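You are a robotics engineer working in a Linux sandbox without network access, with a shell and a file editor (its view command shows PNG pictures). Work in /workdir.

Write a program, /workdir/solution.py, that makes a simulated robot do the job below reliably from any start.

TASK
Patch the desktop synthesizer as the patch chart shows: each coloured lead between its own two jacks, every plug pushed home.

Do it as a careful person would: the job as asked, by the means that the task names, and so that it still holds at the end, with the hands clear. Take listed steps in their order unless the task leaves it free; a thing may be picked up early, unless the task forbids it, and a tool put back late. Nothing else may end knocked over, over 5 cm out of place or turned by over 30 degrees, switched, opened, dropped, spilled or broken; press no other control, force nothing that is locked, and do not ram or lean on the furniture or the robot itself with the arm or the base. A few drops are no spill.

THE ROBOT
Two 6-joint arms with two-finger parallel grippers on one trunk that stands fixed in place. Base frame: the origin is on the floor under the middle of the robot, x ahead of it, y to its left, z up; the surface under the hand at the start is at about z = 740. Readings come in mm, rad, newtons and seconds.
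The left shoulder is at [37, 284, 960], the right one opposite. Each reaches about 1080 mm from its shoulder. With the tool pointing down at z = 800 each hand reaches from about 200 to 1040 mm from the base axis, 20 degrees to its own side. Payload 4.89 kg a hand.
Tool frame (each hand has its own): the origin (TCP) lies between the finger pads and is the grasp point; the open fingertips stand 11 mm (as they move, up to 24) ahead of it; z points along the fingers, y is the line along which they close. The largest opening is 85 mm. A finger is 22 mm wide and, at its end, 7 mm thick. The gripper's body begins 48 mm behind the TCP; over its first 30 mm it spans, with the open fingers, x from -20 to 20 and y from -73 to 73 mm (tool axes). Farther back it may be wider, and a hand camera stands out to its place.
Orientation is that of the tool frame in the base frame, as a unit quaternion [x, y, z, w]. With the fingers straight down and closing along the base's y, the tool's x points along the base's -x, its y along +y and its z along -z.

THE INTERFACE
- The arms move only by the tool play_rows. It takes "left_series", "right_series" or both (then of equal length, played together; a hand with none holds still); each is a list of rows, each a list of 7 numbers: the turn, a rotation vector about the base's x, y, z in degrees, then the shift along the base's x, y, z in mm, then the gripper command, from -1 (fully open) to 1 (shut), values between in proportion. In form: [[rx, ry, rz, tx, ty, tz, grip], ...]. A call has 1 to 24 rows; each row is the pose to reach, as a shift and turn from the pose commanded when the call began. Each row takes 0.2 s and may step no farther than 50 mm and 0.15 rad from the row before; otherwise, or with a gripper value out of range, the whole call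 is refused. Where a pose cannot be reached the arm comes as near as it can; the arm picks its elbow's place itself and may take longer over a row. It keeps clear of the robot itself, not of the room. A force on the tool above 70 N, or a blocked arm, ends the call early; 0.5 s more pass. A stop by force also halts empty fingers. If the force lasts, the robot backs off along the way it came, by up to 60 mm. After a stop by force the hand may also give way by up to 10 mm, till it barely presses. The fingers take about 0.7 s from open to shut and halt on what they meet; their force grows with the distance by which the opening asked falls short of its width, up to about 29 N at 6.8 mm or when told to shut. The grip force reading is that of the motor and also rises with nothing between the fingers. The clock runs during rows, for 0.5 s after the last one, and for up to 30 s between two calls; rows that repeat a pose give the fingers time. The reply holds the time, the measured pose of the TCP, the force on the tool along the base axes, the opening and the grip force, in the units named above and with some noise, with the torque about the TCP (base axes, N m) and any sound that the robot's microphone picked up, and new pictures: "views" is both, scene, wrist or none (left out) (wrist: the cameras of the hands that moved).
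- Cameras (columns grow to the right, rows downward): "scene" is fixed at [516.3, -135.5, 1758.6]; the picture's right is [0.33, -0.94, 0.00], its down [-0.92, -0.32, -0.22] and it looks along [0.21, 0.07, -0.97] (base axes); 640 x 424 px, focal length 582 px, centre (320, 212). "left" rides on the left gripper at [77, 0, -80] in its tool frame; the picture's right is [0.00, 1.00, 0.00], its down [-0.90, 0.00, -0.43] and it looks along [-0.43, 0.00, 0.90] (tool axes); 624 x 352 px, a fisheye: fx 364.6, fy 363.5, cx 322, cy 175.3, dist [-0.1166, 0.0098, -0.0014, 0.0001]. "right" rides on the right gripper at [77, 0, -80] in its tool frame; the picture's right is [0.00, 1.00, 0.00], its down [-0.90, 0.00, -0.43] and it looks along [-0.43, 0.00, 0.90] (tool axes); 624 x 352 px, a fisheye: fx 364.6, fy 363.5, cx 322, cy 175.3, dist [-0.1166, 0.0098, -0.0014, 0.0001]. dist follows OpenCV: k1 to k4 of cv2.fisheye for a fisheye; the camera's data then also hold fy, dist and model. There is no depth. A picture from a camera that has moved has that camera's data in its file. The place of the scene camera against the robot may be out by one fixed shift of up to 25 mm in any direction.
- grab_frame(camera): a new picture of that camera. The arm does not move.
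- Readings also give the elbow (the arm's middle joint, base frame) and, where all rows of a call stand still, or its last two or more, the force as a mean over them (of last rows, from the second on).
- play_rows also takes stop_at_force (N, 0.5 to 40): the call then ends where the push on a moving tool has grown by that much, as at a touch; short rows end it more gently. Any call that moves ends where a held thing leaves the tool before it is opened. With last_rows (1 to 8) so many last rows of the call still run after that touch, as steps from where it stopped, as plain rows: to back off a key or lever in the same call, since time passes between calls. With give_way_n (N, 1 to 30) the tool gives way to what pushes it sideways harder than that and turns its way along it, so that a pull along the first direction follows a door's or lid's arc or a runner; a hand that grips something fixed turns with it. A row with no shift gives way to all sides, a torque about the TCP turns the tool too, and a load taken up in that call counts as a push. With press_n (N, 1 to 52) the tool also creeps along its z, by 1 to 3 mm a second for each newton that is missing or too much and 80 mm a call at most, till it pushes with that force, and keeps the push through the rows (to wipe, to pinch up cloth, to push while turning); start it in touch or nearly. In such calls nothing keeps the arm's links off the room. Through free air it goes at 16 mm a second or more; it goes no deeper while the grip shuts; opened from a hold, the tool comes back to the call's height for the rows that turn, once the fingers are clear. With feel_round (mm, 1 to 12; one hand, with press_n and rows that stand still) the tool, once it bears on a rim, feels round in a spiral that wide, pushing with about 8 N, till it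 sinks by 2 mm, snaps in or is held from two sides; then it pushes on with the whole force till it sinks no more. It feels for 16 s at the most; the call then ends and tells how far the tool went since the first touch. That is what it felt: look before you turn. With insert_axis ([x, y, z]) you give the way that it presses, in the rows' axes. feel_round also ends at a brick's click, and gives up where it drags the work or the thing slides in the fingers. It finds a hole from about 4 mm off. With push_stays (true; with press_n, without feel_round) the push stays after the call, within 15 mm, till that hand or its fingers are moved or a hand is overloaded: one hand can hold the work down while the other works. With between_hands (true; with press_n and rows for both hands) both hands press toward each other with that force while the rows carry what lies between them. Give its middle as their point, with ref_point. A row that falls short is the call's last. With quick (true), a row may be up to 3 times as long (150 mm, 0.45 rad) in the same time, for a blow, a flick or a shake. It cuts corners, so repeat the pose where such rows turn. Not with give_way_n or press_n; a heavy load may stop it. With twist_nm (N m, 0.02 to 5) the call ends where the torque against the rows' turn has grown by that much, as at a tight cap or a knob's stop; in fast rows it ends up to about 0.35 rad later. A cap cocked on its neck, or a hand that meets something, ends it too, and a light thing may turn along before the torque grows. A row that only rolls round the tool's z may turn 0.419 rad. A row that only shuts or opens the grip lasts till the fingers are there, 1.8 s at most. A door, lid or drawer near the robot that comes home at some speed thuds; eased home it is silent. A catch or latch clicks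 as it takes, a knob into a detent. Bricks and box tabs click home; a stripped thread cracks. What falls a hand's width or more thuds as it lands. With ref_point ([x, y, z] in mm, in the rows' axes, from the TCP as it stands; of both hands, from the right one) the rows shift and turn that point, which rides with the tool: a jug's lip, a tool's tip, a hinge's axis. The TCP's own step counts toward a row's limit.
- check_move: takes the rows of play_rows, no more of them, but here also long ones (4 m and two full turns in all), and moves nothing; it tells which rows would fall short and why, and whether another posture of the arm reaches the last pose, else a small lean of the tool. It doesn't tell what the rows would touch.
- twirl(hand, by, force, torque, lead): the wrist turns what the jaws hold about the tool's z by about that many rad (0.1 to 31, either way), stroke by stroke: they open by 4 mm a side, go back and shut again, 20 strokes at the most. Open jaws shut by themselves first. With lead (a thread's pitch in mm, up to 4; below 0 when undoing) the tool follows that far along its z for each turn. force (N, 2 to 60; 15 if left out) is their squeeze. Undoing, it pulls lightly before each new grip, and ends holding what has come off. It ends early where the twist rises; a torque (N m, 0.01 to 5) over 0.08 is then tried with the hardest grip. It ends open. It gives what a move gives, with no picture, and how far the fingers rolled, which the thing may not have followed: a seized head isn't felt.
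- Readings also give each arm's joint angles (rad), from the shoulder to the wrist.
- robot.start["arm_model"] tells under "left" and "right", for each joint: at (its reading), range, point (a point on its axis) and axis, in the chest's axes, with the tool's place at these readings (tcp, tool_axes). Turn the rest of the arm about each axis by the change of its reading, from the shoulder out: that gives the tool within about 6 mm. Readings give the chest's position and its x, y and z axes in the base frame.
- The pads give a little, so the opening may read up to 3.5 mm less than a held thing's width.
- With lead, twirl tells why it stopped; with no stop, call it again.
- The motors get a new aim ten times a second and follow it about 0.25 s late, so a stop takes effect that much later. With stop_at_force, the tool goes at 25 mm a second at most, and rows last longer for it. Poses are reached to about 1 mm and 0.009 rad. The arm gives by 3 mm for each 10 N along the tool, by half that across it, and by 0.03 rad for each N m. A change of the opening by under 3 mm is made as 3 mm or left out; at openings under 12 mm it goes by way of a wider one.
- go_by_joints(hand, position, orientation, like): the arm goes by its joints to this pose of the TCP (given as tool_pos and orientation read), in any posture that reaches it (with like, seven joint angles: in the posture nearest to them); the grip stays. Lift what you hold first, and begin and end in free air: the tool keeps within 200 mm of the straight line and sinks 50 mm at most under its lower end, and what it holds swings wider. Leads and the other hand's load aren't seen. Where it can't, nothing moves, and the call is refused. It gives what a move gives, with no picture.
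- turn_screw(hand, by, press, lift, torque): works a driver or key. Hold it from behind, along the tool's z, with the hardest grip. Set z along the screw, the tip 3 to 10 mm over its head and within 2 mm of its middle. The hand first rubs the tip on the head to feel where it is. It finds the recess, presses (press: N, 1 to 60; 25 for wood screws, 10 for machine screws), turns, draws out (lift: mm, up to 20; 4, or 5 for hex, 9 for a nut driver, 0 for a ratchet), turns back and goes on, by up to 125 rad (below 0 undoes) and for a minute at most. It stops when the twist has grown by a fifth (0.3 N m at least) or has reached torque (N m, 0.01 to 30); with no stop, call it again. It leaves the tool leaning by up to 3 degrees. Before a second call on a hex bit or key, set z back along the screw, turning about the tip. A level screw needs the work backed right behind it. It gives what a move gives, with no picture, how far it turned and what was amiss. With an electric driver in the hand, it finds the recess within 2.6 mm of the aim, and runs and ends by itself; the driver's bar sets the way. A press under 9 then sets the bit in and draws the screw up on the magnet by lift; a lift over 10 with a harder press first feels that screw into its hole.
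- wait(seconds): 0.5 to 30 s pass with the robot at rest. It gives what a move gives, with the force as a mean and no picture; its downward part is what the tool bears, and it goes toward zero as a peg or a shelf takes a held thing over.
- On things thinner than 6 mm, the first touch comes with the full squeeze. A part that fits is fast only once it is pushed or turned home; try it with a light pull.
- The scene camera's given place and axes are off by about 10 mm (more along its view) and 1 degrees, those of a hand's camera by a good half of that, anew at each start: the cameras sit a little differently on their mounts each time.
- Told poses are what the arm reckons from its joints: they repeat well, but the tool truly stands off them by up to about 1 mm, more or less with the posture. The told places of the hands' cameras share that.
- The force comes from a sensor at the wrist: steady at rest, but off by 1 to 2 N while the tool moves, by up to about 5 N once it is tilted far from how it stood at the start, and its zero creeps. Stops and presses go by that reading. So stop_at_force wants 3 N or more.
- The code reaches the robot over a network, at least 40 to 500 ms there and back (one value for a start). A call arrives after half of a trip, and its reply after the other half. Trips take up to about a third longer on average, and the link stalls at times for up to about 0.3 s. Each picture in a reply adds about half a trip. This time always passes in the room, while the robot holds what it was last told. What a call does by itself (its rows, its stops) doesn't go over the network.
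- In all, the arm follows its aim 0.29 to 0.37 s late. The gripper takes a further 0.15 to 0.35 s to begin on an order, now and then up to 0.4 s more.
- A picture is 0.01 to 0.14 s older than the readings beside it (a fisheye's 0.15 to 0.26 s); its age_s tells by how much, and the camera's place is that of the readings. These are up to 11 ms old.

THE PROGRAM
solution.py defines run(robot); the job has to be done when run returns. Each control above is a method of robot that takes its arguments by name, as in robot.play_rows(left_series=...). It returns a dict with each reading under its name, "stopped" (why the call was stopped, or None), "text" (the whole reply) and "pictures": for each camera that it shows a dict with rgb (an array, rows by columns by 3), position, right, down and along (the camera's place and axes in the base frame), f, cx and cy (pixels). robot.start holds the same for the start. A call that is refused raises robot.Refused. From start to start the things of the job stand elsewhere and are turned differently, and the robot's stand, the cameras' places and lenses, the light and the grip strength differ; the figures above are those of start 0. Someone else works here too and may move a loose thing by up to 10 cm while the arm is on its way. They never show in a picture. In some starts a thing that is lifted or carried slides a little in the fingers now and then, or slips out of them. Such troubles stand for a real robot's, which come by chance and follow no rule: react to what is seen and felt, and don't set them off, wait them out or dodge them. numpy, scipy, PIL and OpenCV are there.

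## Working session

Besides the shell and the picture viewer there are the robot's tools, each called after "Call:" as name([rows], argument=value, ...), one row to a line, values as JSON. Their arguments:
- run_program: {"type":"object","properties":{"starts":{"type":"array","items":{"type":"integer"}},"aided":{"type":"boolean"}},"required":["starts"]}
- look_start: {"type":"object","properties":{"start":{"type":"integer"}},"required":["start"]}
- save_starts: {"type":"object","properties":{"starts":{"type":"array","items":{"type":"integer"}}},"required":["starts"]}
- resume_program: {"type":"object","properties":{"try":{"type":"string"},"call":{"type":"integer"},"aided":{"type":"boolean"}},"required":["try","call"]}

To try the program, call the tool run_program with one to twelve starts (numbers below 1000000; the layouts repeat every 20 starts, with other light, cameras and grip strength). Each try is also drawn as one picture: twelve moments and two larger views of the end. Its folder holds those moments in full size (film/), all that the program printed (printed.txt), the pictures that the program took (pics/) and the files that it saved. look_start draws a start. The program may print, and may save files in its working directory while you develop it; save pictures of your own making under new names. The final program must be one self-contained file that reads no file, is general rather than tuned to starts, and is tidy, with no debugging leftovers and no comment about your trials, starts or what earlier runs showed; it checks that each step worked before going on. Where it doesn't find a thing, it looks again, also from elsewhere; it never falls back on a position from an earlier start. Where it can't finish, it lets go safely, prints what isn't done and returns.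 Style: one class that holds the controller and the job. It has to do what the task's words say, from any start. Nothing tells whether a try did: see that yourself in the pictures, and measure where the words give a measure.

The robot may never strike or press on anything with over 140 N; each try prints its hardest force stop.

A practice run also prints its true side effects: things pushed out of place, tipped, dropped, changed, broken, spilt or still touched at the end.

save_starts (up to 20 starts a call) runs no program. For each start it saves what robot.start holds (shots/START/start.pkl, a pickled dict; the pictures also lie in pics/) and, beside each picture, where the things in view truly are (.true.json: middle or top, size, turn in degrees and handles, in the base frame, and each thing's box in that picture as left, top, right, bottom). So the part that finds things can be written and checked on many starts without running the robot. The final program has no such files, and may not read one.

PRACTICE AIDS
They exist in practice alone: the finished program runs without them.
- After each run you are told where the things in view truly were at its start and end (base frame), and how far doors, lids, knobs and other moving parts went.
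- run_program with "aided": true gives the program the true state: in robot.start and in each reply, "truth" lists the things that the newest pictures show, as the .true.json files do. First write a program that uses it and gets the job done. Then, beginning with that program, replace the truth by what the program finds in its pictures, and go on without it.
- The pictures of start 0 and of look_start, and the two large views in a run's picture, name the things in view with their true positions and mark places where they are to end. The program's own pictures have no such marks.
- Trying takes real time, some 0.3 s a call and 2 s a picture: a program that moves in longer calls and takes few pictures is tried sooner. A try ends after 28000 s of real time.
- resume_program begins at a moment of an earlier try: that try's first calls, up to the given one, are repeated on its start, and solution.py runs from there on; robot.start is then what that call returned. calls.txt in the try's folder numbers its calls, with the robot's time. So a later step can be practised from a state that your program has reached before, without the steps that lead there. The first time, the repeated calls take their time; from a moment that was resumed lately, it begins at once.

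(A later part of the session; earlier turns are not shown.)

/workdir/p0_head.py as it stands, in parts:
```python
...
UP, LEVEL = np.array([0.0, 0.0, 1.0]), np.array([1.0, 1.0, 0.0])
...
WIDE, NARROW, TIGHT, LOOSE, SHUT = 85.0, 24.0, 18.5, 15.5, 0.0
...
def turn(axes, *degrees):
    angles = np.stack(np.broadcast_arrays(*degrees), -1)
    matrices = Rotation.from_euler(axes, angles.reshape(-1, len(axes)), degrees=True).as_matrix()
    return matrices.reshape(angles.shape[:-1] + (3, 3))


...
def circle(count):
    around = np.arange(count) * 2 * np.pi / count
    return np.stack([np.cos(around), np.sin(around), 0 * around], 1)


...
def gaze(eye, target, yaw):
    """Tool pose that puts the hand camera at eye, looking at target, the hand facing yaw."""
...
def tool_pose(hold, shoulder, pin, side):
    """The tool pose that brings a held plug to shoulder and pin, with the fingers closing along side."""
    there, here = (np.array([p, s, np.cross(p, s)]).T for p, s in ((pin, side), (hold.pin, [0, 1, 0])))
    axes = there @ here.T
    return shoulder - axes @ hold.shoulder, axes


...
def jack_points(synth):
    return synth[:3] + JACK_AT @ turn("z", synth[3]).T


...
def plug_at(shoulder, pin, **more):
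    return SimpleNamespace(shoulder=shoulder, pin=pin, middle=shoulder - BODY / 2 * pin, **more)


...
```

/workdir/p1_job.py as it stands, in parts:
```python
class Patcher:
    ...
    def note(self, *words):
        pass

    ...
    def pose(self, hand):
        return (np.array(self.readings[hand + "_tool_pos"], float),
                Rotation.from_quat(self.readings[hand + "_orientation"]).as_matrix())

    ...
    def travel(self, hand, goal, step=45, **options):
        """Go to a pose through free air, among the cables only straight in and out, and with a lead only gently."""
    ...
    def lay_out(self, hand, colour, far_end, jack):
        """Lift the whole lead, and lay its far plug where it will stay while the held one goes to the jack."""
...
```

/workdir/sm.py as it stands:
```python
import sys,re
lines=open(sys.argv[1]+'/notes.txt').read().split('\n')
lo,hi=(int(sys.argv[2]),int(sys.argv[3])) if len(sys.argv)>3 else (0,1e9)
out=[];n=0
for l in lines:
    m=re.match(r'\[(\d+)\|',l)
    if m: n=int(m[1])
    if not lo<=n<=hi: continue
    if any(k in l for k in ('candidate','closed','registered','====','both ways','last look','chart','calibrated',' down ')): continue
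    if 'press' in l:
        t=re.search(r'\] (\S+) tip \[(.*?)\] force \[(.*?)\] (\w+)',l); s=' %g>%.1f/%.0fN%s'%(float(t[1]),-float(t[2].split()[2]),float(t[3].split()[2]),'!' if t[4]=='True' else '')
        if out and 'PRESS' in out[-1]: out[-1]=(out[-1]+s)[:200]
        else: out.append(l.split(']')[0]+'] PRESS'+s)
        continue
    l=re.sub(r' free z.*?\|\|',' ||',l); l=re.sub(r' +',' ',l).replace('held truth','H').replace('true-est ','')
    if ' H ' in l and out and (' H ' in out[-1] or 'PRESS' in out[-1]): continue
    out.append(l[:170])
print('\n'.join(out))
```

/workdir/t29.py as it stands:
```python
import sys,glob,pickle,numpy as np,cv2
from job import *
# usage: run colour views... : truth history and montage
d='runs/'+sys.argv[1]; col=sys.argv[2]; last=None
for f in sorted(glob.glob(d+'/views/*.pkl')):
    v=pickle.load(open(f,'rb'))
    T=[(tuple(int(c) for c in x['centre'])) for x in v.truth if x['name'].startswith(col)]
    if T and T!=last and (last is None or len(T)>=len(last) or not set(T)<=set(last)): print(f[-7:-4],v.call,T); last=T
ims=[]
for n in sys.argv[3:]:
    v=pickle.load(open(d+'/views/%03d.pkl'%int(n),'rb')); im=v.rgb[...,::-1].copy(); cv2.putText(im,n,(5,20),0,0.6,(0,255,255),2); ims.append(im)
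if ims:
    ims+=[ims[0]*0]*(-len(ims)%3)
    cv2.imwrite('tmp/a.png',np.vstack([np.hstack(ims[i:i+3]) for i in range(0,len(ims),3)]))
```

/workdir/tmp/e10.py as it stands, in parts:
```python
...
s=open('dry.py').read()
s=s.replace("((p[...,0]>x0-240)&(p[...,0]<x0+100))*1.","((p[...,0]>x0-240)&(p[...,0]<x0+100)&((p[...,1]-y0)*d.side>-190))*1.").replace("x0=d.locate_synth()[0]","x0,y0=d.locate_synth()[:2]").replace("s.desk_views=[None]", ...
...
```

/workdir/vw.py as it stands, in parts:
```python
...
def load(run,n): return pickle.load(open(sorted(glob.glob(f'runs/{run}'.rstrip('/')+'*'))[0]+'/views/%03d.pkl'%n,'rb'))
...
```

```bash
cd /workdir && python3 t29.py 026_start86 green 57 58 59 70 72 73 91 236 237; cp tmp/a.png tmp/b.png; grep "candidate green" runs/026_start86/notes.txt | sed 's/ free z.*||/ ||/' | cut -c1-170 | head -30; python3 t29.py 026_start89 white 78 80 81 82 83 84 95 96 97 114 155 172
```

```text
001 2 [(816, 159, 745), (698, 187, 746), (699, 151, 746)]
038 136 [(839, 275, 742), (738, 218, 746), (741, 205, 746)]
039 163 [(839, 275, 742), (738, 218, 746), (741, 206, 746)]
045 178 [(839, 275, 742), (738, 219, 746), (741, 206, 746)]
074 307 [(839, 275, 742), (737, 218, 746), (741, 206, 746)]
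092 333 [(838, 275, 742), (737, 218, 746), (741, 206, 746)]
135 392 [(838, 275, 742), (736, 217, 746), (741, 206, 746)]
153 418 [(837, 276, 742), (736, 218, 746), (740, 206, 746)]
162 431 [(837, 275, 742), (735, 218, 746), (740, 206, 746)]
177 450 [(837, 275, 742), (735, 217, 746), (740, 206, 746)]
191 521 [(837, 274, 742), (735, 217, 746), (740, 205, 746)]
213 589 [(837, 274, 742), (735, 218, 746), (740, 205, 746)]
222 602 [(836, 274, 742), (734, 218, 746), (740, 205, 746)]
231 615 [(836, 272, 742), (731, 221, 746), (750, 184, 746)]
238 637 [(665, 38, 814), (588, 206, 748), (675, -78, 844)]
239 667 [(665, 35, 798), (582, 198, 747), (677, -79, 800)]
245 683 [(690, -43, 839), (721, -124, 847), (676, -79, 800)]
246 713 [(689, -40, 821), (722, -123, 800), (676, -79, 800)]
[18|64|v15]   candidate green mid [702.4 150.5 745.9] head 170 el 0.0 sc 0.86 [0.8  0.86 0.84] || gre along -1.4 side -0.1 z -0.1 tilt 90
[18|64|v15]   candidate green mid [701.4 187.  745.9] head 170 el 0.0 sc 0.85 [0.79 0.85 0.83] || gre along -1.3 side -0.5 z -0.1 tilt 90
[18|64|v15]   candidate green mid [907.1 142.6 739. ] head 350 el -32.2 sc 0.46 [0.56 0.   0.35] || gre along 180.2 side 24.3 z -8.1 tilt 90
[18|64|v15]   candidate green mid [830.3 176.8 741.8] head 359 el -17.3 sc 0.32 [0.31 0.38 0.23] || gre along 129.8 side -7.3 z -4.8 tilt 90
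[291|767|v62]   candidate green mid [741.3 213.4 745.9] head 235 el 0.0 sc 0.59 [0.58 0.59 0.57] || gre along -4.3 side -4.0 z -0.1 tilt 90
[294|778|v65]   candidate green mid [741.1 212.2 745.9] head 236 el 0.0 sc 0.60 [0.59 0.59 0.58] || gre along -3.2 side -3.4 z -0.1 tilt 90
[297|789|v68]   candidate green mid [743.7 210.  745.9] head 207 el 0.0 sc 0.67 [0.62 0.7  0.67] || gre along -2.2 side -2.3 z -0.1 tilt 90
[299|798|v70]   candidate green mid [739.5 211.3 745.9] head 237 el 0.0 sc 0.57 [0.57 0.57] || gre along -1.6 side -4.1 z -0.1 tilt 90
[310|833|v77]   candidate green mid [742.6 208.7 745.9] head 210 el 0.0 sc 0.65 [0.64 0.66 0.62] || gre along -0.7 side -1.5 z -0.1 tilt 90
[313|844|v80]   candidate green mid [741.4 212.4 745.9] head 236 el 0.0 sc 0.60 [0.6  0.58 0.58] || gre along -3.5 side -3.3 z -0.1 tilt 90
[316|855|v83]   candidate green mid [744.1 210.4 745.9] head 209 el 0.0 sc 0.66 [0.61 0.68 0.66] || gre along -2.9 side -2.3 z -0.1 tilt 90
[325|884|v88]   candidate green mid [740.  211.3 745.9] head 237 el 0.0 sc 0.57 [0.56 0.57] || gre along -1.9 side -3.7 z -0.1 tilt 90
[336|918|v95]   candidate green mid [740.2 212.5 745.9] head 238 el 0.0 sc 0.58 [0.57 0.58 0.57] || gre along -3.1 side -4.2 z -0.1 tilt 90
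[339|929|v98]   candidate green mid [741.3 212.4 745.9] head 237 el 0.0 sc 0.59 [0.6  0.58 0.58] || gre along -3.5 side -3.3 z -0.1 tilt 90
[342|941|v101]   candidate green mid [737.8 212.  750.8] head 238 el 15.4 sc 0.58 [0.56 0.42 0.58] || gre along 0.0 side -5.7 z 5.3 tilt 90
[353|975|v108]   candidate green mid [740.7 212.5 745.9] head 236 el 0.0 sc 0.59 [0.6  0.57 0.58] || gre along -3.3 side -3.9 z -0.1 tilt 90
[363|1004|v114]   candidate green mid [743.7 209.9 745.9] head 209 el 0.0 sc 0.66 [0.61 0.64 0.67] || gre along -2.3 side -2.1 z -0.1 tilt 90
[365|1014|v116]   candidate green mid [738.  214.6 745.9] head 228 el 0.0 sc 0.55 [0.53 0.56] || gre along 3.9 side 3.0 z -0.1 tilt 90
[376|1049|v123]   candidate green mid [740.2 212.1 745.9] head 237 el 0.0 sc 0.58 [0.57 0.57 0.58] || gre along -2.8 side -3.9 z -0.1 tilt 90
[379|1060|v126]   candidate green mid [740.8 212.  745.9] head 237 el 0.0 sc 0.60 [0.6  0.58 0.58] || gre along -2.9 side -3.4 z -0.1 tilt 90
[382|1071|v129]   candidate green mid [743.9 209.8 745.9] head 209 el 0.0 sc 0.67 [0.61 0.67 0.67] || gre along -2.4 side -1.9 z -0.1 tilt 90
[384|1082|v131]   candidate green mid [738.1 216.2 748.7] head 225 el 21.5 sc 0.58 [0.59 0.55] || gre along 3.5 side 1.9 z 3.4 tilt 90
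[395|1117|v138]   candidate green mid [743.  208.4 745.9] head 210 el 0.0 sc 0.66 [0.66 0.68 0.61] || gre along -0.9 side -1.1 z -0.1 tilt 90
[398|1128|v141]   candidate green mid [743.1 208.6 745.9] head 210 el 0.0 sc 0.66 [0.65 0.69 0.62] || gre along -1.1 side -1.3 z -0.1 tilt 90
[401|1139|v144]   candidate green mid [743.8 209.8 745.9] head 209 el 0.0 sc 0.67 [0.61 0.67 0.67] || gre along -2.3 side -1.9 z -0.1 tilt 90
[410|1168|v149]   candidate green mid [737.5 218.2 749.8] head 218 el 16.9 sc 0.64 [0.69 0.58] || gre along 1.3 side 0.0 z 4.4 tilt 90
[421|1202|v156]   candidate green mid [742.2 208.  745.9] head 209 el 0.0 sc 0.69 [0.67 0.69 0.68] || gre along -0.9 side -0.7 z -0.1 tilt 90
[434|1245|v165]   candidate green mid [739.5 212.4 745.9] head 241 el 0.0 sc 0.59 [0.57 0.58 0.59] || gre along -3.3 side -3.5 z -0.1 tilt 90
[437|1256|v168]   candidate green mid [739.7 212.4 745.9] head 241 el 0.0 sc 0.59 [0.59 0.55 0.59] || gre along -3.4 side -3.4 z -0.1 tilt 90
[440|1268|v171]   candidate green mid [743.2 209.4 745.9] head 208 el 0.0 sc 0.68 [0.63 0.65 0.69] || gre along -2.5 side -1.5 z -0.1 tilt 90
001 2 [(819, 348, 743), (704, 380, 746), (700, 340, 746)]
038 147 [(686, 193, 781), (726, 203, 756), (580, 318, 746)]
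039 176 [(691, 192, 772), (728, 202, 751), (581, 319, 746)]
047 192 [(808, 178, 806), (747, 187, 749), (742, 224, 747)]
048 220 [(820, 182, 790), (773, 199, 746), (742, 225, 746)]
055 260 [(820, 182, 790), (774, 199, 746), (742, 225, 746)]
068 331 [(785, 199, 789), (785, 223, 746), (679, 303, 748)]
069 356 [(786, 200, 789), (785, 223, 746), (680, 304, 748)]
075 374 [(789, 201, 790), (785, 223, 746), (685, 302, 748)]
082 422 [(810, 104, 833), (774, 159, 798), (724, 13, 845)]
083 451 [(816, 108, 824), (773, 157, 798), (726, 13, 800)]
098 482 [(818, 107, 822), (772, 154, 797), (726, 13, 800)]
116 516 [(816, 108, 821), (770, 152, 797), (726, 13, 800)]
129 554 [(808, 111, 835), (777, 161, 798), (723, 13, 846)]
130 581 [(816, 111, 824), (776, 160, 798), (726, 13, 800)]
147 612 [(817, 113, 821), (776, 158, 797), (726, 13, 800)]
156 641 [(803, 118, 833), (775, 164, 798), (723, 13, 846)]
157 668 [(809, 120, 822), (775, 163, 798), (726, 13, 800)]
173 707 [(710, 152, 807), (754, 255, 747), (722, 12, 846)]
174 735 [(708, 154, 800), (754, 256, 747), (726, 13, 800)]
180 753 [(714, -19, 848), (721, -73, 846), (726, 13, 800)]
181 784 [(709, -13, 831), (721, -71, 800), (726, 13, 800)]
```

View /workdir/tmp/b.png

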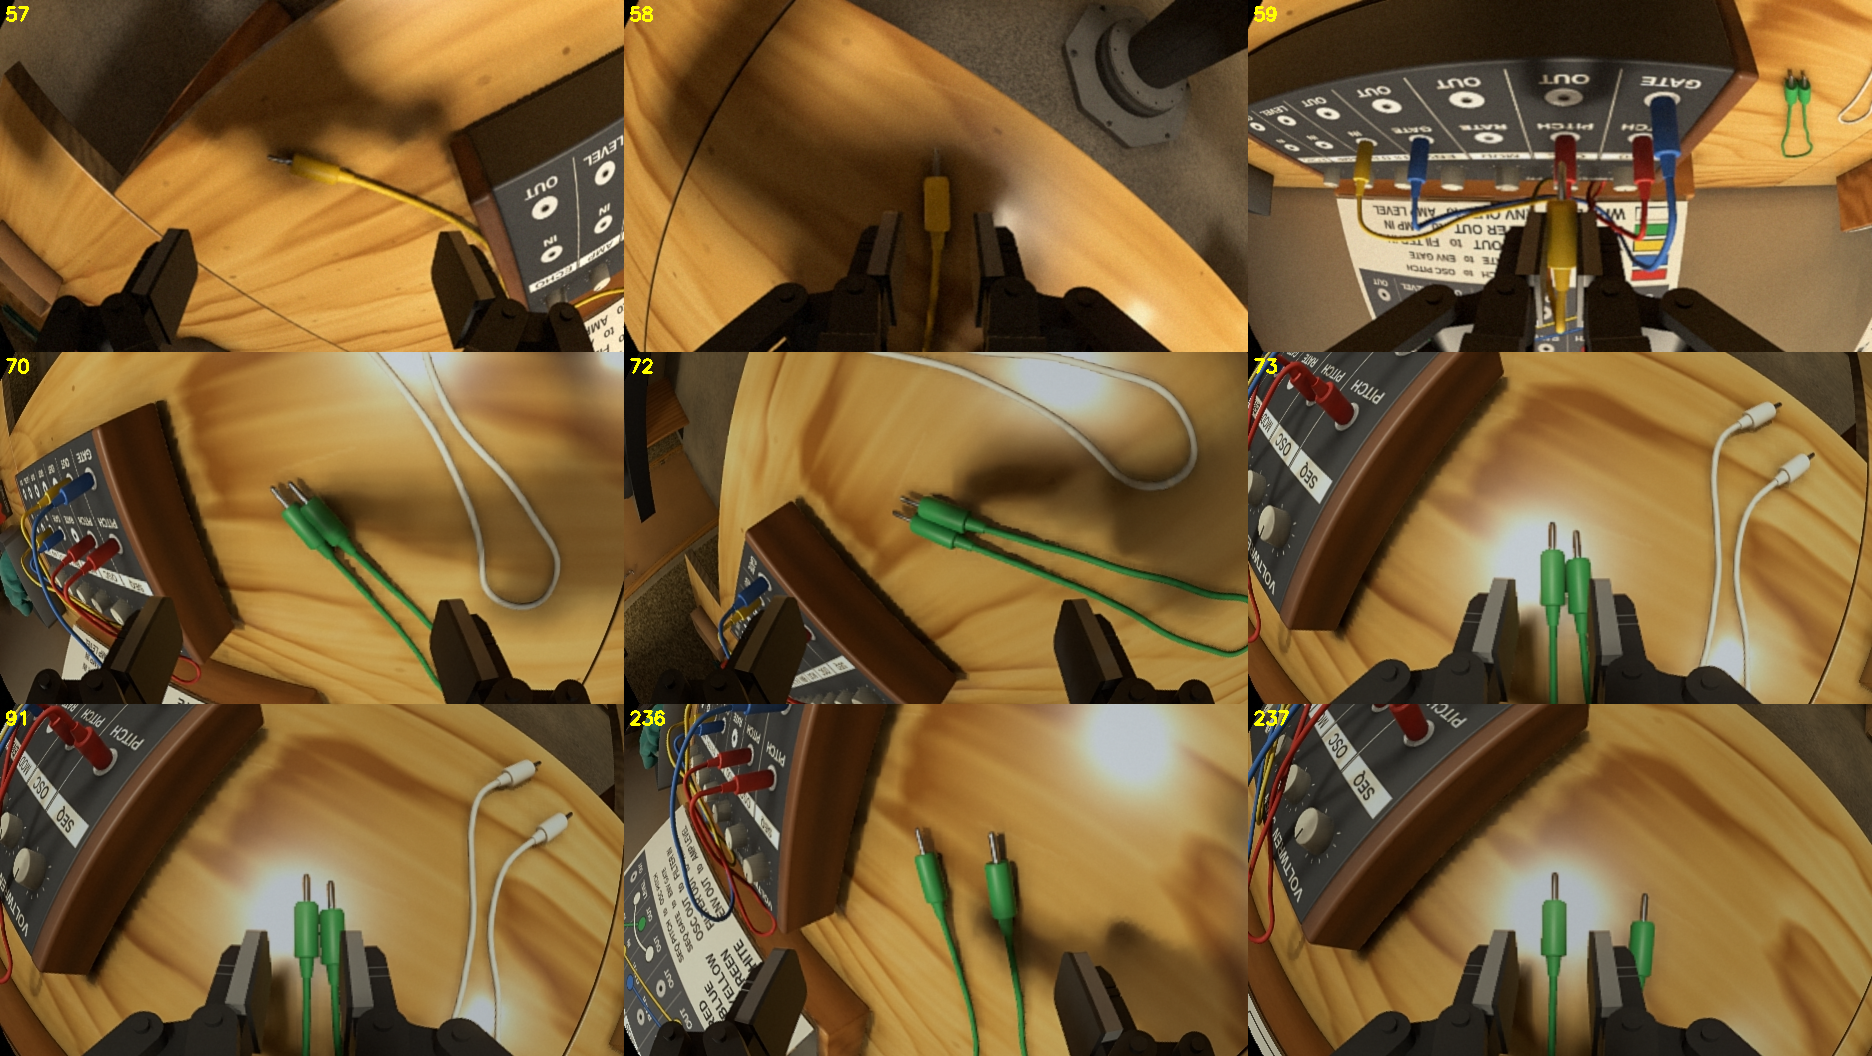

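View /workdir/tmp/a.png

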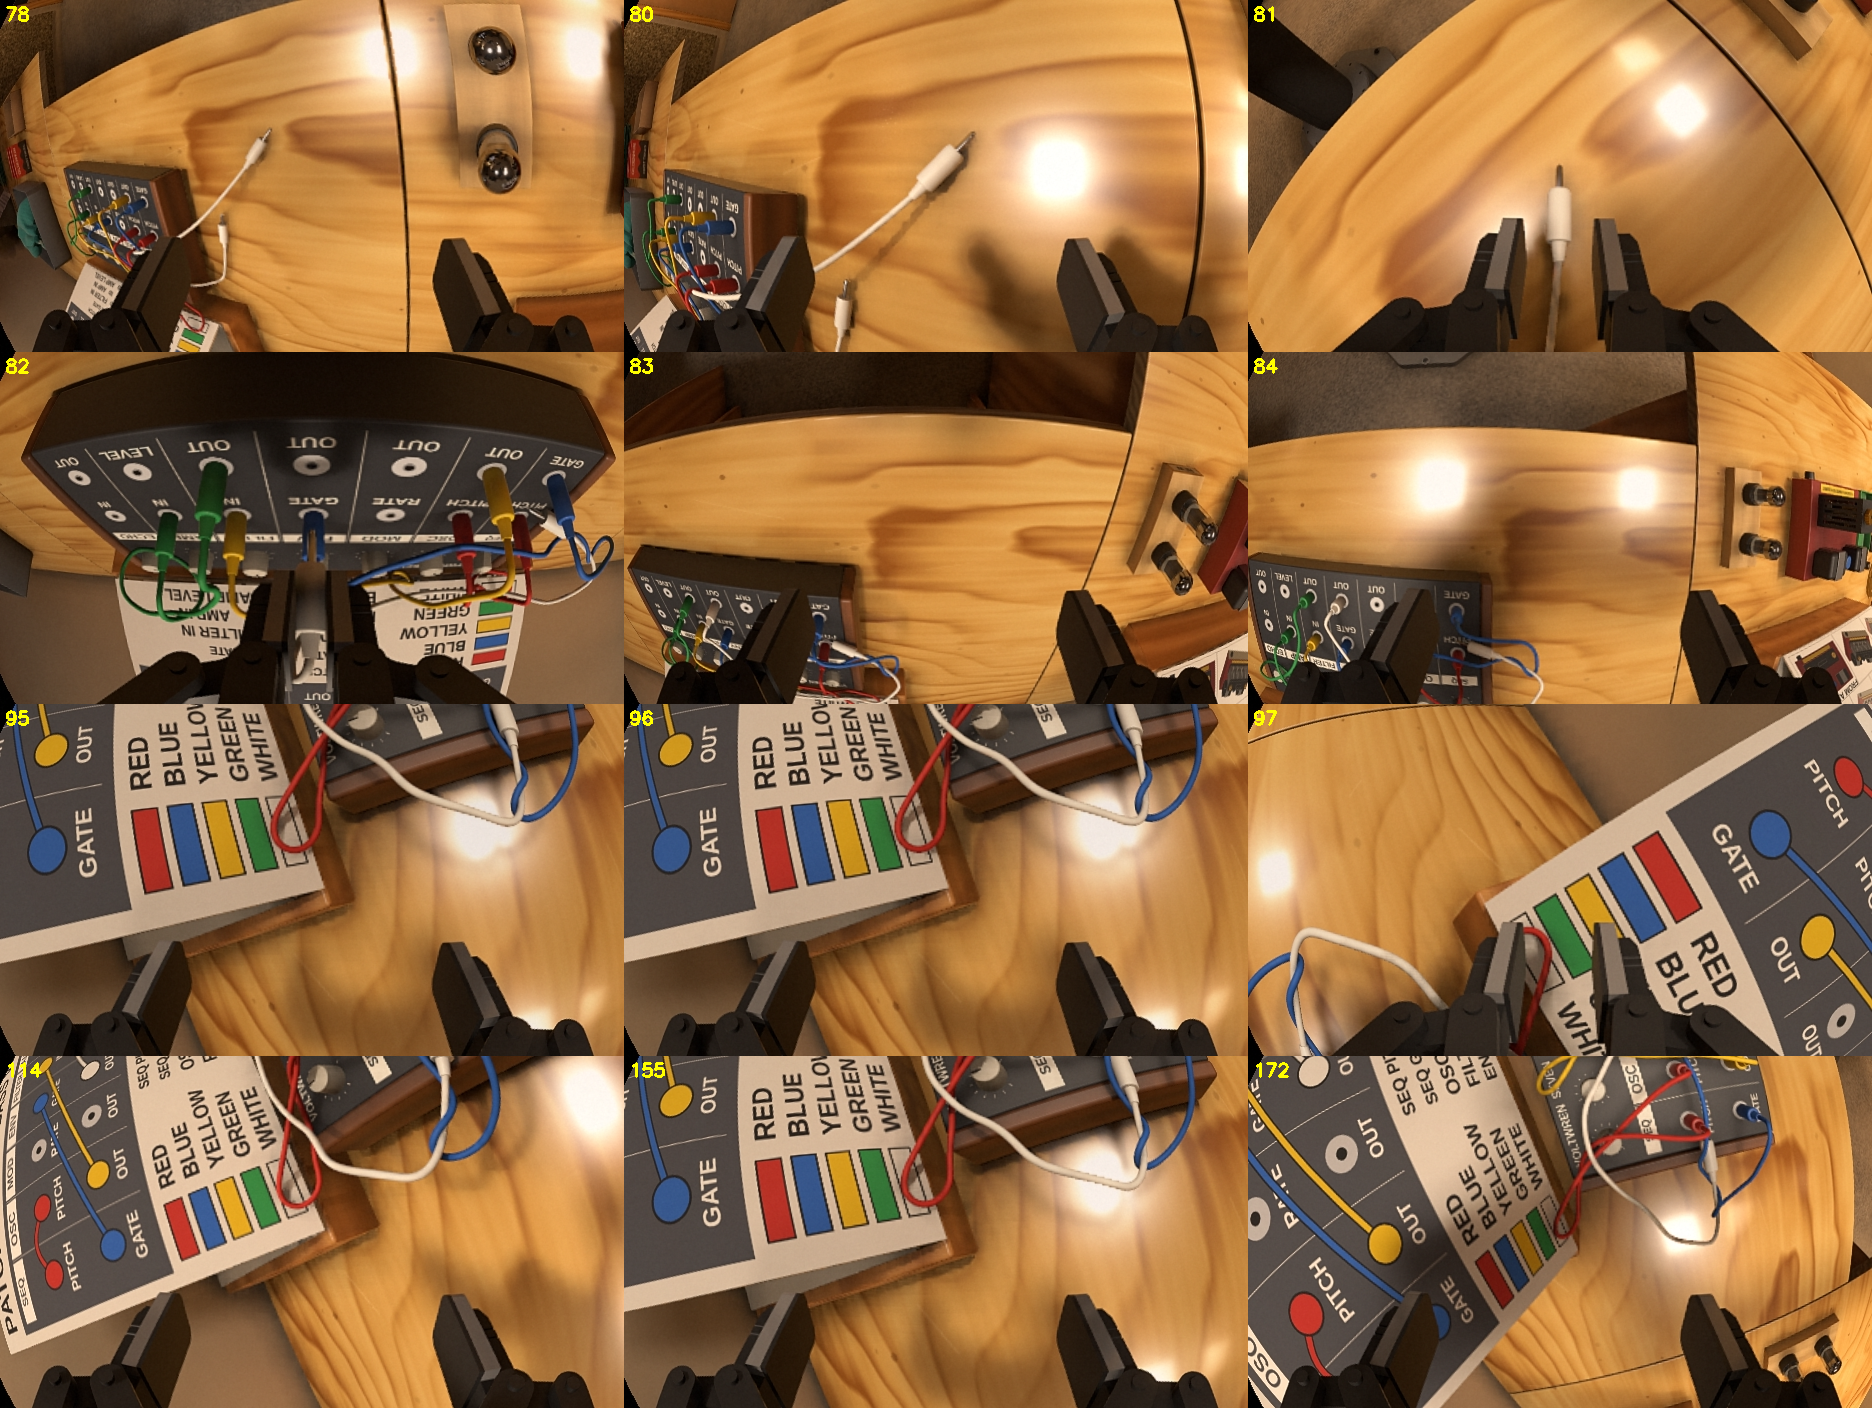

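```bash
cd /workdir && for s in 85 92 95 96 83 90; do echo == $s; for n in $(grep "TROUBLE" runs/026_start$s/notes.txt | awk -F'[][|]' '{print $2}'); do python3 sm.py runs/026_start$s $((n-150)) $n | awk '/examined/{b=""} {b=b"\n"$0} END{print b}' | cut -c1-200; done; done; cat p3_res.py; cat tmp/cases.txt
```

```text
== 85

[127|383|v36] examined blue mid [830.4 175.7 745.9] head 168 el 0.0 sc 0.77 [0.76 0.76] || blu along -1.2 side -1.4 z -0.1 tilt 90
[127|383|v36] grasp left slant 10 depth 5 side_z 0.00 cost 16.4
[131|394|v37] TROUBLE advance the fingers met something beside the blue plug

[295|893|v75] examined yellow mid [ 726.7 -422.8 745.9] head 198 el 0.0 sc 0.83 [0.86 0.77] || yel along -0.9 side -0.4 z -1.1 tilt 94
[295|893|v75] grasp right slant 45 depth 5 side_z 0.00 cost -7.6
[300|906|v76] swing [0. 0. 0.]
[300|906|v76] route 0.00 (0, 0)
[304|926|v76] insert yellow (1, 1) yaw 2.87
[304|926|v76] route 0.00 (1, 0)
[307|942|v76] H yel [-0.9 0.28 -1.28] tilt 4 yaw -89.00 est tilt 0.1 open 11.50
[309|946|v77] PRESS -4>-4.2/0N 4>-0.8/8N 4>-1.0/7N
[315|956|v77] felt [-0.81 -1.01]
[317|959|v77] PRESS 7>0.0/12N 7.01>0.3/10N 7.31>0.6/12N 7.61>0.8/11N 7.81>0.7/12N 7.71>1.1/10N 8.15>1.4/10N 8.41>1.6/10N 8.65>2.2/10N 9.21>2.8/10N 9.75>3.1/11N 10.11>4.0/10N -4>-4.2/0N 4>3.4/-0N 4>3.5
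[359|1027|v77] felt [3.38 3.48]
[359|1027|v77] sweep 180 [45 45 45 35 20 45]
[368|1062|v77] PRESS 7>1.4/10N 8.42>2.2/11N 9.16>3.2/11N 10.16>3.9/11N
[379|1080|v77] TROUBLE advance the yellow plug didn't go into its jack
[379|1080|v77] place [ 657.4 -378.8 745.9] 150 bare 1.00 rating 0.96 cost 5.25

[415|1209|v90] examined yellow mid [ 741.4 -373.6 745.9] head 198 el 0.0 sc 0.84 [0.86 0.78] || yel along -0.7 side -0.6 z -0.1 tilt 90
[415|1209|v90] grasp right slant 33 depth 5 side_z 0.00 cost -2.4
[420|1222|v91] swing [0. 0. 0.]
[420|1222|v91] route 0.00 (1, 0)
[425|1246|v91] insert yellow (1, 1) yaw 2.89
[425|1246|v91] route 0.00 (1, 0)
[428|1262|v91] H yel [-0.29 1.35 -5.3 ] tilt 8 yaw -31.00 est tilt 5.8 open 11.30
[430|1267|v92] PRESS -4>-5.5/2N 4>-1.0/8N
[434|1273|v92] PLAY a move fell short (stopped in row 2 (right hand): the held thing left the tool; the commanded pose is now the measured one)
[434|1273|v92] TROUBLE advance a move fell short (stopped in row 2 (right hand): the held thing left the tool; the commanded pose is now the measured one)
== 92

[164|433|v43] examined blue mid [ 709.9 -196.6 795.8] head 206 el 0.0 sc 0.89 [0.88 0.86] || blu along -0.8 side 0.9 z -0.2 tilt 90
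[164|433|v43] grasp right slant 39 depth 5 side_z 0.00 cost -6.4
[170|446|v44] swing [0. 0. 0.]
[170|446|v44] route 0.00 (0, 0)
[173|459|v44] insert blue (0, 1) yaw -3.91
[173|459|v44] route 0.00 (1, 0)
[176|474|v44] H blu [-2.71 -0.27 -1.08] tilt 13 yaw -50.00 est tilt 0.1 open 11.10
[178|477|v45] PRESS -4>-4.8/-0N 4>-0.8/7N 4>-0.4/7N
[184|484|v45] felt [-0.8 -0.4]
[186|487|v45] PRESS 7>-0.2/10N 6.78>0.3/9N 7.34>0.4/10N 7.44>0.8/9N 7.84>1.4/10N 8.44>1.9/9N 8.88>2.3/9N 9.28>2.7/9N 9.68>3.2/9N 10.18>3.7/9N -4>-4.7/-0N 4>3.4/-0N 4>3.6/-0N
[222|533|v45] felt [3.38 3.58]
[222|533|v45] sweep 180 [45 45 45 35 45 45]
[232|567|v45] PRESS 7>0.7/10N 7.66>1.0/10N 7.96>1.2/11N 8.22>0.9/11N 7.92>1.3/11N 8.32>1.4/11N 8.36>1.3/11N 8.26>1.4/10N 8.36>1.5/11N 8.46>1.5/10N 8.46>1.5/11N 8.52>1.5/11N 8.51>1.3/11N 8.32>1.6/11N 8
[282|631|v45] TROUBLE advance the blue plug didn't go into its jack
[282|631|v45] place [ 702.83 -313.4 745.9 ] 150 bare 1.00 rating 0.96 cost 17.04

[430|997|v75] examined green mid [661. 242.8 745.9] head 217 el 0.0 sc 0.80 [0.81 0.75] || gre along -0.7 side -0.2 z -0.1 tilt 86
[430|997|v75] grasp left slant 50 depth 5 side_z 0.00 cost -7.8
[434|1007|v76] TROUBLE advance the fingers met something beside the green plug
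== 95

[117|332|v36] examined blue mid [550.2 115.1 745.9] head 179 el 0.0 sc 0.79 [0.76 0.8 ] || blu along 0.8 side -0.1 z -0.1 tilt 90
[117|332|v36] grasp left slant 50 depth 5 side_z 0.00 cost -7.8
[122|344|v37] place [584.65 101.78 745.9 ] 210 bare 1.00 rating 1.00 cost 19.46
[122|344|v37] route 0.00 (0, 0)
[130|379|v37] insert blue (3, 0) yaw -3.01
[130|379|v37] route 0.00 (50, -70)
[134|403|v37] H blu [ 1.16 -0.4 0.78] tilt 7 yaw 96.00 est tilt 0.3 open 11.30
[136|406|v38] PRESS -4>-3.0/-0N 4>0.4/6N 4>0.5/6N
[142|415|v38] felt [0.38 0.48]
[144|418|v38] PRESS 7>0.2/10N 7.16>0.9/10N 7.86>0.9/11N 7.92>1.8/10N 8.76>2.3/9N 9.31>3.1/9N 10.11>4.0/9N -4>-3.7/-0N 4>4.2/1N 4>4.2/1N
[171|457|v38] felt [4.16 4.22]
[171|457|v38] sweep 180 [45 45 45 45 45 45]
[181|494|v38] PRESS 7>1.3/9N 8.33>2.5/9N 9.53>3.8/9N
[189|506|v38] TROUBLE advance the blue plug didn't go into its jack
[189|506|v38] place [572.82 162.49 745.9 ] 150 bare 1.00 rating 1.00 cost -7.83
== 96

[354|912|v71] examined green mid [ 698.8 -351.8 745.9] head 272 el 0.0 sc 0.83 [0.85 0.78] || gre along -0.2 side 0.8 z -1.1 tilt 85
[354|912|v71] grasp right slant 39 depth 5 side_z 0.00 cost -5.7
[360|928|v72] insert green (5, 0) yaw 24.46
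[361|938|v72] route 0.00 (1, 0)
[365|948|v72] H gre [ -1.01 -0.53 -11.92] tilt 10 yaw 43.00 est tilt 0.3 open 11.60
[367|952|v73] PRESS -4>-12.4/18N
[368|953|v73] TROUBLE advance the green plug didn't go into its jack
[368|953|v73] place [ 628.22 -365.29 745.9 ] 180 bare 1.00 rating 0.96 cost 5.45
== 83

[308|792|v70] examined green mid [721.2 127.7 745.9] head 207 el 0.0 sc 0.88 [0.86 0.87] || gre along -1.2 side 0.8 z -0.1 tilt 90
[308|792|v70] grasp left slant 45 depth 5 side_z 0.00 cost -7.6
[308|792|v70] TROUBLE advance the left hand has no free way
== 90

[116|295|v35] examined blue mid [634.7 269.6 745.9] head 167 el 0.0 sc 0.82 [0.77 0.84] || blu along -2.6 side -0.6 z -0.1 tilt 90
[116|295|v35] grasp left slant 50 depth 5 side_z 0.00 cost -7.8
[120|304|v36] TROUBLE advance the fingers met something beside the blue plug


# ---- resume harness ----
import re, glob
CASES=eval(open('/workdir/tmp/cases.txt').read())
def run(robot):
    clock=robot.start['clock']
    for tr,call in CASES:
        d='/workdir/runs/'+tr
        t=float([l for l in open(d+'/calls.txt') if l.split()[0]==str(call)][0].split()[1])
        if abs(t-clock)<0.3: break
    else: raise SystemExit('no case')
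    sts=sorted(int(re.findall(r'state_(\d+)',f)[0]) for f in glob.glob(d+'/state_*.pkl')); st=max(n for n in sts if n<=call)
    D=Dev(robot); vars(D).update(pickle.load(open(f'{d}/state_{st}.pkl','rb')))
    L=[l for l in open(d+'/notes.txt') if l.startswith('[') and '|' in l and int(l[1:].split('|')[0])<=call]
    colour=[l for l in L if '==== advance' in l][-1].split()[-1]
    t0=time.time()
    if st==call:
        for _ in range(4):
            n=len(D.plugged)
            if not D.attempt(D.advance,colour): D.attempt(D.recover,colour)
            if len(D.plugged)>n: break
    else:
        hand=[l for l in L if '] grasp ' in l][-1].split('grasp ')[1].split()[0]
        m=re.search(r'hold \[(.*?)\] (\S+)',[l for l in L if '] closed ' in l][-1]); a=np.radians(float(m[2]))
        D.hold[hand]=SimpleNamespace(shoulder=np.array(list(map(float,m[1].split()))),pin=np.array([np.cos(a),0,np.sin(a)]),taken_at=D.pose(hand))
        D.opening[hand]=SHUT; D.taken_from=plug_at(D.beside_synth(hand),-UP)
        D.anchor=next((jack_points(D.synth)[j]+34*UP for j in D.seated(colour)),None)
        jack=JACKS.index(eval(re.search(r'\(.*?\)',[l for l in L if '] insert ' in l][-1])[0]))
        D.attempt(D.insert,hand,colour,jack)
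    D.attempt(D.inspect)
    print(*[l.split(']',1)[1].strip()[:30] for l in open('notes.txt') if 'pushed' in l or 'seat z' in l or 'felt' in l],sep='; ')
[('018_start34',252),('018_start39',322),('017_start22',245),('017_start26',219),('017_start28',276),('017_start31',309),('017_start29',250),('017_start32',204)]
```

```bash
cd /workdir && cp p0_head.py tmp/p0_v8.py && cp p1_job.py tmp/p1_v8.py && ls runs/026_start89/state_* && grep "^\[1[234][0-9]|" runs/026_start89/notes.txt | cut -c1-170 | grep -v press; cat > p4_watch.py <<'EOF'


# ---- watch a lay-out from the side ----
class Watch(Dev):
    watching=False; k=0
    def play(s,hand,poses,rest=0,picture=False,**o):
        if not s.watching: return super().play(hand,poses,rest,picture,**o)
        poses=list(poses)+list(poses[-1:])*rest; o.pop('rows',None)
        for i in range(0,len(poses),4):
            super().play(hand,poses[i:i+4],0,False,**o)
            r=s.robot.grab_frame(camera='right'); s.k+=1
            cv2.imwrite('w%02d.png'%s.k,r['pictures']['right']['rgb'][...,::-1])
            s.note('watch',s.k,s.pose(hand)[0],[(x['name'][:7],[int(c) for c in x['centre']]) for x in s.robot.truth if x['name'][:3] in('whi','blu')].__repr__())
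        return ''
    def free_place(s,*a): return plug_at(np.array([617.63,200.18,745.9])+12*circle(12)[7],circle(12)[7])
def run(robot):
    D=Watch(robot); vars(D).update(pickle.load(open('/workdir/runs/026_start89/state_123.pkl','rb')))
    a=np.radians(50.1); hand='left'
    D.hold[hand]=SimpleNamespace(shoulder=np.array([2.7,0,33.5]),pin=np.array([np.cos(a),0,np.sin(a)]),taken_at=D.pose(hand)); D.opening[hand]=SHUT
    D.travel('right',gaze(np.array([640.,-80,1020]),np.array([680.,290,830]),80),rest=2)
    D.watching=True
    far=plug_at(np.array([615.,287,746]),circle(12)[7])
    D.lay_out(hand,'blue',far,6)
    hold=D.hold[hand]
    D.travel(hand,tool_pose(hold,jack_points(D.synth)[6]+120*UP,-UP,turn('z',0)[:,1]),30)
EOF
```

```text
runs/026_start89/state_123.pkl
runs/026_start89/state_175.pkl
runs/026_start89/state_18.pkl
runs/026_start89/state_217.pkl
runs/026_start89/state_259.pkl
runs/026_start89/state_304.pkl
runs/026_start89/state_355.pkl
runs/026_start89/state_400.pkl
runs/026_start89/state_450.pkl
runs/026_start89/state_482.pkl
runs/026_start89/state_516.pkl
runs/026_start89/state_580.pkl
runs/026_start89/state_612.pkl
runs/026_start89/state_667.pkl
runs/026_start89/state_73.pkl
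runs/026_start89/state_734.pkl
[123|349|v29] ==== advance blue
[126|358|v32]   candidate blue mid [613.2 329.  745.9] head 200 el 0.0 sc 0.73 [0.7  0.69 0.74] free z 746.5 el 4.3 sc 0.73 || blu along -1.7 side -0.8 z -0.1 tilt 90
[126|358|v32]   candidate blue mid [626.6 290.4 745.9] head 199 el 0.0 sc 0.72 [0.71 0.69 0.72] free z 746.4 el 4.1 sc 0.73 || blu along -1.9 side -0.2 z -0.1 tilt 90
[128|368|v34]   both ways mid [613.2 329.  745.9] head 199 el 0.0 sc 0.77 [0.75 0.76] free z 746.9 el 2.1 sc 0.77 mid [614.2 329.5 745.9] head 18 el 0.0 sc 0.62 [0.6 0.6]
[129|372|v35]   both ways mid [613.4 328.8 745.9] head 200 el 0.0 sc 0.77 [0.74 0.77] free z 746.4 el 1.6 sc 0.77 mid [615.4 329.6 745.9] head 19 el 0.0 sc 0.63 [0.63 0.6
[130|375|v36]   both ways mid [612.6 329.1 745.9] head 199 el 0.0 sc 0.80 [0.82 0.76] free z 746.8 el 1.6 sc 0.81 mid [614.  329.6 745.9] head 19 el 0.0 sc 0.65 [0.67 0.6
[130|375|v36] examined blue mid [612.6 329.1 745.9] head 199 el 0.0 sc 0.80 [0.82 0.76] free z 746.8 el 1.6 sc 0.81 || blu along -1.1 side -1.2 z -0.1 tilt 90
[130|375|v36] grasp left slant 50 depth 5 side_z 0.00 cost -7.8
[131|379|v37] last look blue mid [612.6 328.9 745.9] head 199 el 0.0 sc 0.83 [0.81 0.76 0.85] free z 746.8 el 1.7 sc 0.83 || blu along -1.1 side -0.9 z -0.1 tilt 90
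[133|383|v37] down [-0.32 -0.04  0.25] [ 0.43 -0.26 -0.4 ]
[134|385|v37] closed 11.50 hold [ 2.7  0.  33.5] 50.1 hold [ 3.2  0.  33.5] 50.0
[135|387|v37] place [617.63 200.18 745.9 ] 210 bare 1.00 rating 0.89 cost 18.15
[135|387|v37]     route 0.00 (0, 0)
[143|425|v37] insert blue (3, 0) yaw -3.49
[143|425|v37]     route 0.00 (50, 0)
[147|445|v37]     held truth blu true-est [-0.55 -0.45  0.22] tilt 3 yaw 86.00 est tilt 0.0 open 11.50
[147|445|v38] registered [ 3  4  5  6  7  8  9 10 11] [0.35 0.17 1.2 ] [-0.45  1.13 -0.39  0.41  0.21  0.81 -0.14  0.22  0.47 -0.   -0.26 -0.41  0.22 -0.52 -0.52 -0.59 -0
```

```bash
cd /workdir && cat job.py p2_dev.py p4_watch.py > solution.py && python3 -c "import solution"
```

```text
(no output)
```

Call:
resume_program(try="026_start89", call=135, aided=true)

```text
start 89: the program crashed; ended at 459 s after 38 calls; force stops 0; side effects: synth blue lead a is still touched; picture: runs/027_start89/film.png
truly, at the start (base frame, mm): red synth lead middle [716.0, -159.0, 742.0]; red mini plug middle [596.0, -152.0, 746.0], turned 96.0 degrees; red mini plug middle [601.0, -191.0, 746.0], turned 96.0 degrees; blue synth lead middle [728.0, 345.0, 743.0]; blue mini plug middle [610.0, 327.0, 746.0], turned 109.0 degrees; blue mini plug middle [623.0, 289.0, 746.0], turned 109.0 degrees; yellow synth lead middle [711.0, -287.0, 742.0]; yellow mini plug middle [596.0, -256.0, 746.0], turned 85.0 degrees; yellow mini plug middle [592.0, -296.0, 746.0], turned 85.0 degrees; green synth lead middle [790.0, 192.0, 742.0]; green mini plug middle [693.0, 263.0, 746.0], turned 63.0 degrees; green mini plug middle [675.0, 227.0, 746.0], turned 63.0 degrees; white synth lead middle [819.0, 348.0, 743.0]; white mini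 plug middle [704.0, 380.0, 746.0], turned 83.0 degrees; white mini plug middle [700.0, 340.0, 746.0], turned 84.0 degrees; valve middle [681.0, 520.0, 791.0], turned -90.0 degrees
truly, at the end (base frame, mm): red synth lead middle [848.0, 137.0, 819.0]; red mini plug middle [782.0, 136.0, 800.0], turned 65.0 degrees; red mini plug middle [779.0, 94.0, 800.0], turned 81.0 degrees; blue synth lead middle [741.0, 114.0, 888.0]; blue mini plug middle [759.0, 55.0, 999.0], turned 86.0 degrees; blue mini plug middle [617.0, 130.0, 748.0], turned -97.0 degrees; yellow synth lead middle [711.0, -287.0, 742.0]; yellow mini plug middle [596.0, -256.0, 746.0], turned 85.0 degrees; yellow mini plug middle [592.0, -296.0, 746.0], turned 85.0 degrees; green synth lead middle [790.0, 192.0, 742.0]; green mini plug middle [693.0, 263.0, 746.0], turned 63.0 degrees; green mini plug middle [675.0, 227.0, 746.0], turned 63.0 degrees; white synth lead middle [690.0, 186.0, 780.0]; white mini plug middle [744.0, 199.0, 756.0], turned -86.0 degrees; white mini plug middle [589.0, 326.0, 746.0], turned 31.0 degrees; desktop synthesizer middle [786.0, 9.0, 772.0], turned -93.0 degrees
Traceback (most recent call last):
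  File "solution.py", line 1650, in run
    D.travel(hand,tool_pose(hold,jack_points(D.synth)[6]+120*UP,-UP,turn('z',0)[:,1]),30)
    ~~~~~~~~^^^^^^^^^^^^^^^^^^^^^^^^^^^^^^^^^^^^^^^^^^^^^^^^^^^^^^^^^^^^^^^^^^^^^^^^^^^^^
  File "solution.py", line 732, in travel
    self.play(hand, rows, rows=6, stop_at_force=8)
    ~~~~~~~~~^^^^^^^^^^^^^^^^^^^^^^^^^^^^^^^^^^^^^
  File "solution.py", line 1635, in play
    super().play(hand,poses[i:i+4],0,False,**o)
    ~~~~~~~~~~~~^^^^^^^^^^^^^^^^^^^^^^^^^^^^^^^
  File "solution.py", line 1609, in play
    try: r=super().play(hand,poses,rest,picture,**o)
           ~~~~~~~~~~~~^^^^^^^^^^^^^^^^^^^^^^^^^^^^^
  File "solution.py", line 576, in play
    heard += self.send({hand: part}, **options, **({"views": "wrist"} if picture and not poses else {}))
             ~~~~~~~~~^^^^^^^^^^^^^^^^^^^^^^^^^^^^^^^^^^^^^^^^^^^^^^^^^^^^^^^^^^^^^^^^^^^^^^^^^^^^^^^^^^
  File "solution.py", line 566, in send
    raise RuntimeError(f"a move fell short ({self.readings['stopped']})")
RuntimeError: a move fell short (stopped in row 2 (left hand): the force on the tool changed by as much as was asked (hand on the other arm); the commanded pose now lies on the row's line, as far along as the tool got)
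```

```bash
cd /workdir && grep watch runs/027_start89/notes.txt | cut -c1-260; python3 -c "
import cv2,glob,numpy as np
fs=sorted(glob.glob('runs/027_start89/w*.png')); ims=[]
for f in fs[:16]:
    im=cv2.imread(f)[:,80:560]; im=im.copy(); cv2.putText(im,f[-6:-4],(5,20),0,0.6,(0,255,255),2); ims.append(im)
ims+=[ims[0]*0]*(-len(ims)%4)
cv2.imwrite('tmp/a.png',np.vstack([np.hstack(ims[i:i+4]) for i in range(0,len(ims),4)]))"
```

```text
[3|397|v0] watch 1 [615.9 327.4 914.3] [('blue sy', [699, 329, 798]), ('blue mi', [608, 320, 889]), ('blue mi', [600, 275, 746]), ('white s', [781, 343, 762]), ('white m', [672, 380, 757]), ('white m', [675, 336, 748])]
[5|404|v0] watch 2 [ 604.3  321.3 1033.7] [('blue sy', [671, 312, 889]), ('blue mi', [607, 314, 1008]), ('blue mi', [593, 269, 748]), ('white s', [719, 303, 829]), ('white m', [655, 366, 835]), ('white m', [610, 304, 752])]
[7|410|v0] watch 3 [ 592.8  314.9 1152. ] [('blue sy', [650, 300, 999]), ('blue mi', [605, 307, 1129]), ('blue mi', [652, 284, 792]), ('white s', [679, 295, 901]), ('white m', [631, 354, 954]), ('white m', [595, 296, 753])]
[9|415|v0] watch 4 [ 584.4  309.1 1241. ] [('blue sy', [626, 296, 1090]), ('blue mi', [602, 302, 1223]), ('blue mi', [629, 279, 879]), ('white s', [630, 291, 947]), ('white m', [654, 342, 983]), ('white m', [581, 300, 763])]
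[11|417|v0] watch 5 [ 584.2  309.1 1241. ] [('blue sy', [628, 292, 1090]), ('blue mi', [602, 302, 1223]), ('blue mi', [631, 272, 879]), ('white s', [632, 286, 945]), ('white m', [662, 330, 975]), ('white m', [582, 300, 763])]
[13|420|v0] watch 6 [ 567.6  229.  1241.6] [('blue sy', [612, 229, 1090]), ('blue mi', [585, 222, 1223]), ('blue mi', [621, 232, 877]), ('white s', [618, 242, 940]), ('white m', [649, 277, 974]), ('white m', [580, 292, 760])]
[15|422|v0] watch 7 [ 563.7  208.6 1241.3] [('blue sy', [601, 204, 1088]), ('blue mi', [581, 201, 1223]), ('blue mi', [600, 200, 875]), ('white s', [604, 219, 935]), ('white m', [644, 230, 959]), ('white m', [577, 287, 760])]
[17|424|v0] watch 8 [ 563.7  208.6 1241.3] [('blue sy', [599, 200, 1088]), ('blue mi', [581, 201, 1223]), ('blue mi', [593, 193, 875]), ('white s', [601, 214, 933]), ('white m', [642, 213, 952]), ('white m', [577, 286, 761])]
[19|426|v0] watch 9 [ 563.5  209.7 1194.7] [('blue sy', [603, 184, 1043]), ('blue mi', [581, 202, 1176]), ('blue mi', [601, 149, 834]), ('white s', [604, 187, 895]), ('white m', [640, 204, 906]), ('white m', [576, 278, 752])]
[21|429|v0] watch 10 [ 563.7  209.6 1147.1] [('blue sy', [604, 179, 997]), ('blue mi', [581, 202, 1129]), ('blue mi', [603, 136, 790]), ('white s', [602, 180, 858]), ('white m', [639, 199, 859]), ('white m', [574, 288, 748])]
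[23|432|v0] watch 11 [ 563.8  209.5 1101.3] [('blue sy', [608, 180, 958]), ('blue mi', [581, 202, 1083]), ('blue mi', [603, 128, 764]), ('white s', [602, 185, 831]), ('white m', [642, 198, 813]), ('white m', [574, 305, 748])]
[25|434|v0] watch 12 [ 598.2  229.7 1074.9] [('blue sy', [650, 204, 933]), ('blue mi', [616, 222, 1057]), ('blue mi', [618, 133, 757]), ('white s', [640, 213, 811]), ('white m', [675, 225, 783]), ('white m', [569, 328, 748])]
[27|436|v0] watch 13 [ 615.6  239.1 1062.5] [('blue sy', [659, 222, 919]), ('blue mi', [633, 232, 1044]), ('blue mi', [614, 139, 752]), ('white s', [640, 239, 795]), ('white m', [691, 253, 766]), ('white m', [558, 357, 746])]
[29|439|v0] watch 14 [ 643.5  255.6 1029.8] [('blue sy', [683, 232, 894]), ('blue mi', [661, 248, 1012]), ('blue mi', [616, 139, 748]), ('white s', [653, 242, 783]), ('white m', [698, 256, 760]), ('white m', [560, 358, 746])]
[31|441|v0] watch 15 [672.  271.9 997.2] [('blue sy', [708, 238, 869]), ('blue mi', [689, 264, 979]), ('blue mi', [616, 140, 748]), ('white s', [667, 241, 771]), ('white m', [697, 246, 749]), ('white m', [562, 359, 746])]
[33|443|v0] watch 16 [693.1 284.1 972.7] [('blue sy', [723, 241, 849]), ('blue mi', [711, 277, 955]), ('blue mi', [617, 141, 746]), ('white s', [673, 240, 761]), ('white m', [697, 244, 747]), ('white m', [563, 360, 746])]
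[35|450|v0] watch 17 [ 711.4  194.9 1022.5] [('blue sy', [719, 205, 878]), ('blue mi', [729, 190, 1004]), ('blue mi', [621, 140, 747]), ('white s', [670, 241, 766]), ('white m', [697, 244, 747]), ('white m', [562, 359, 746])]
[37|456|v0] watch 18 [ 735.5   79.1 1022.5] [('blue sy', [740, 126, 890]), ('blue mi', [753, 77, 1004]), ('blue mi', [617, 131, 748]), ('white s', [689, 192, 780]), ('white m', [742, 203, 755]), ('white m', [586, 330, 746])]
```

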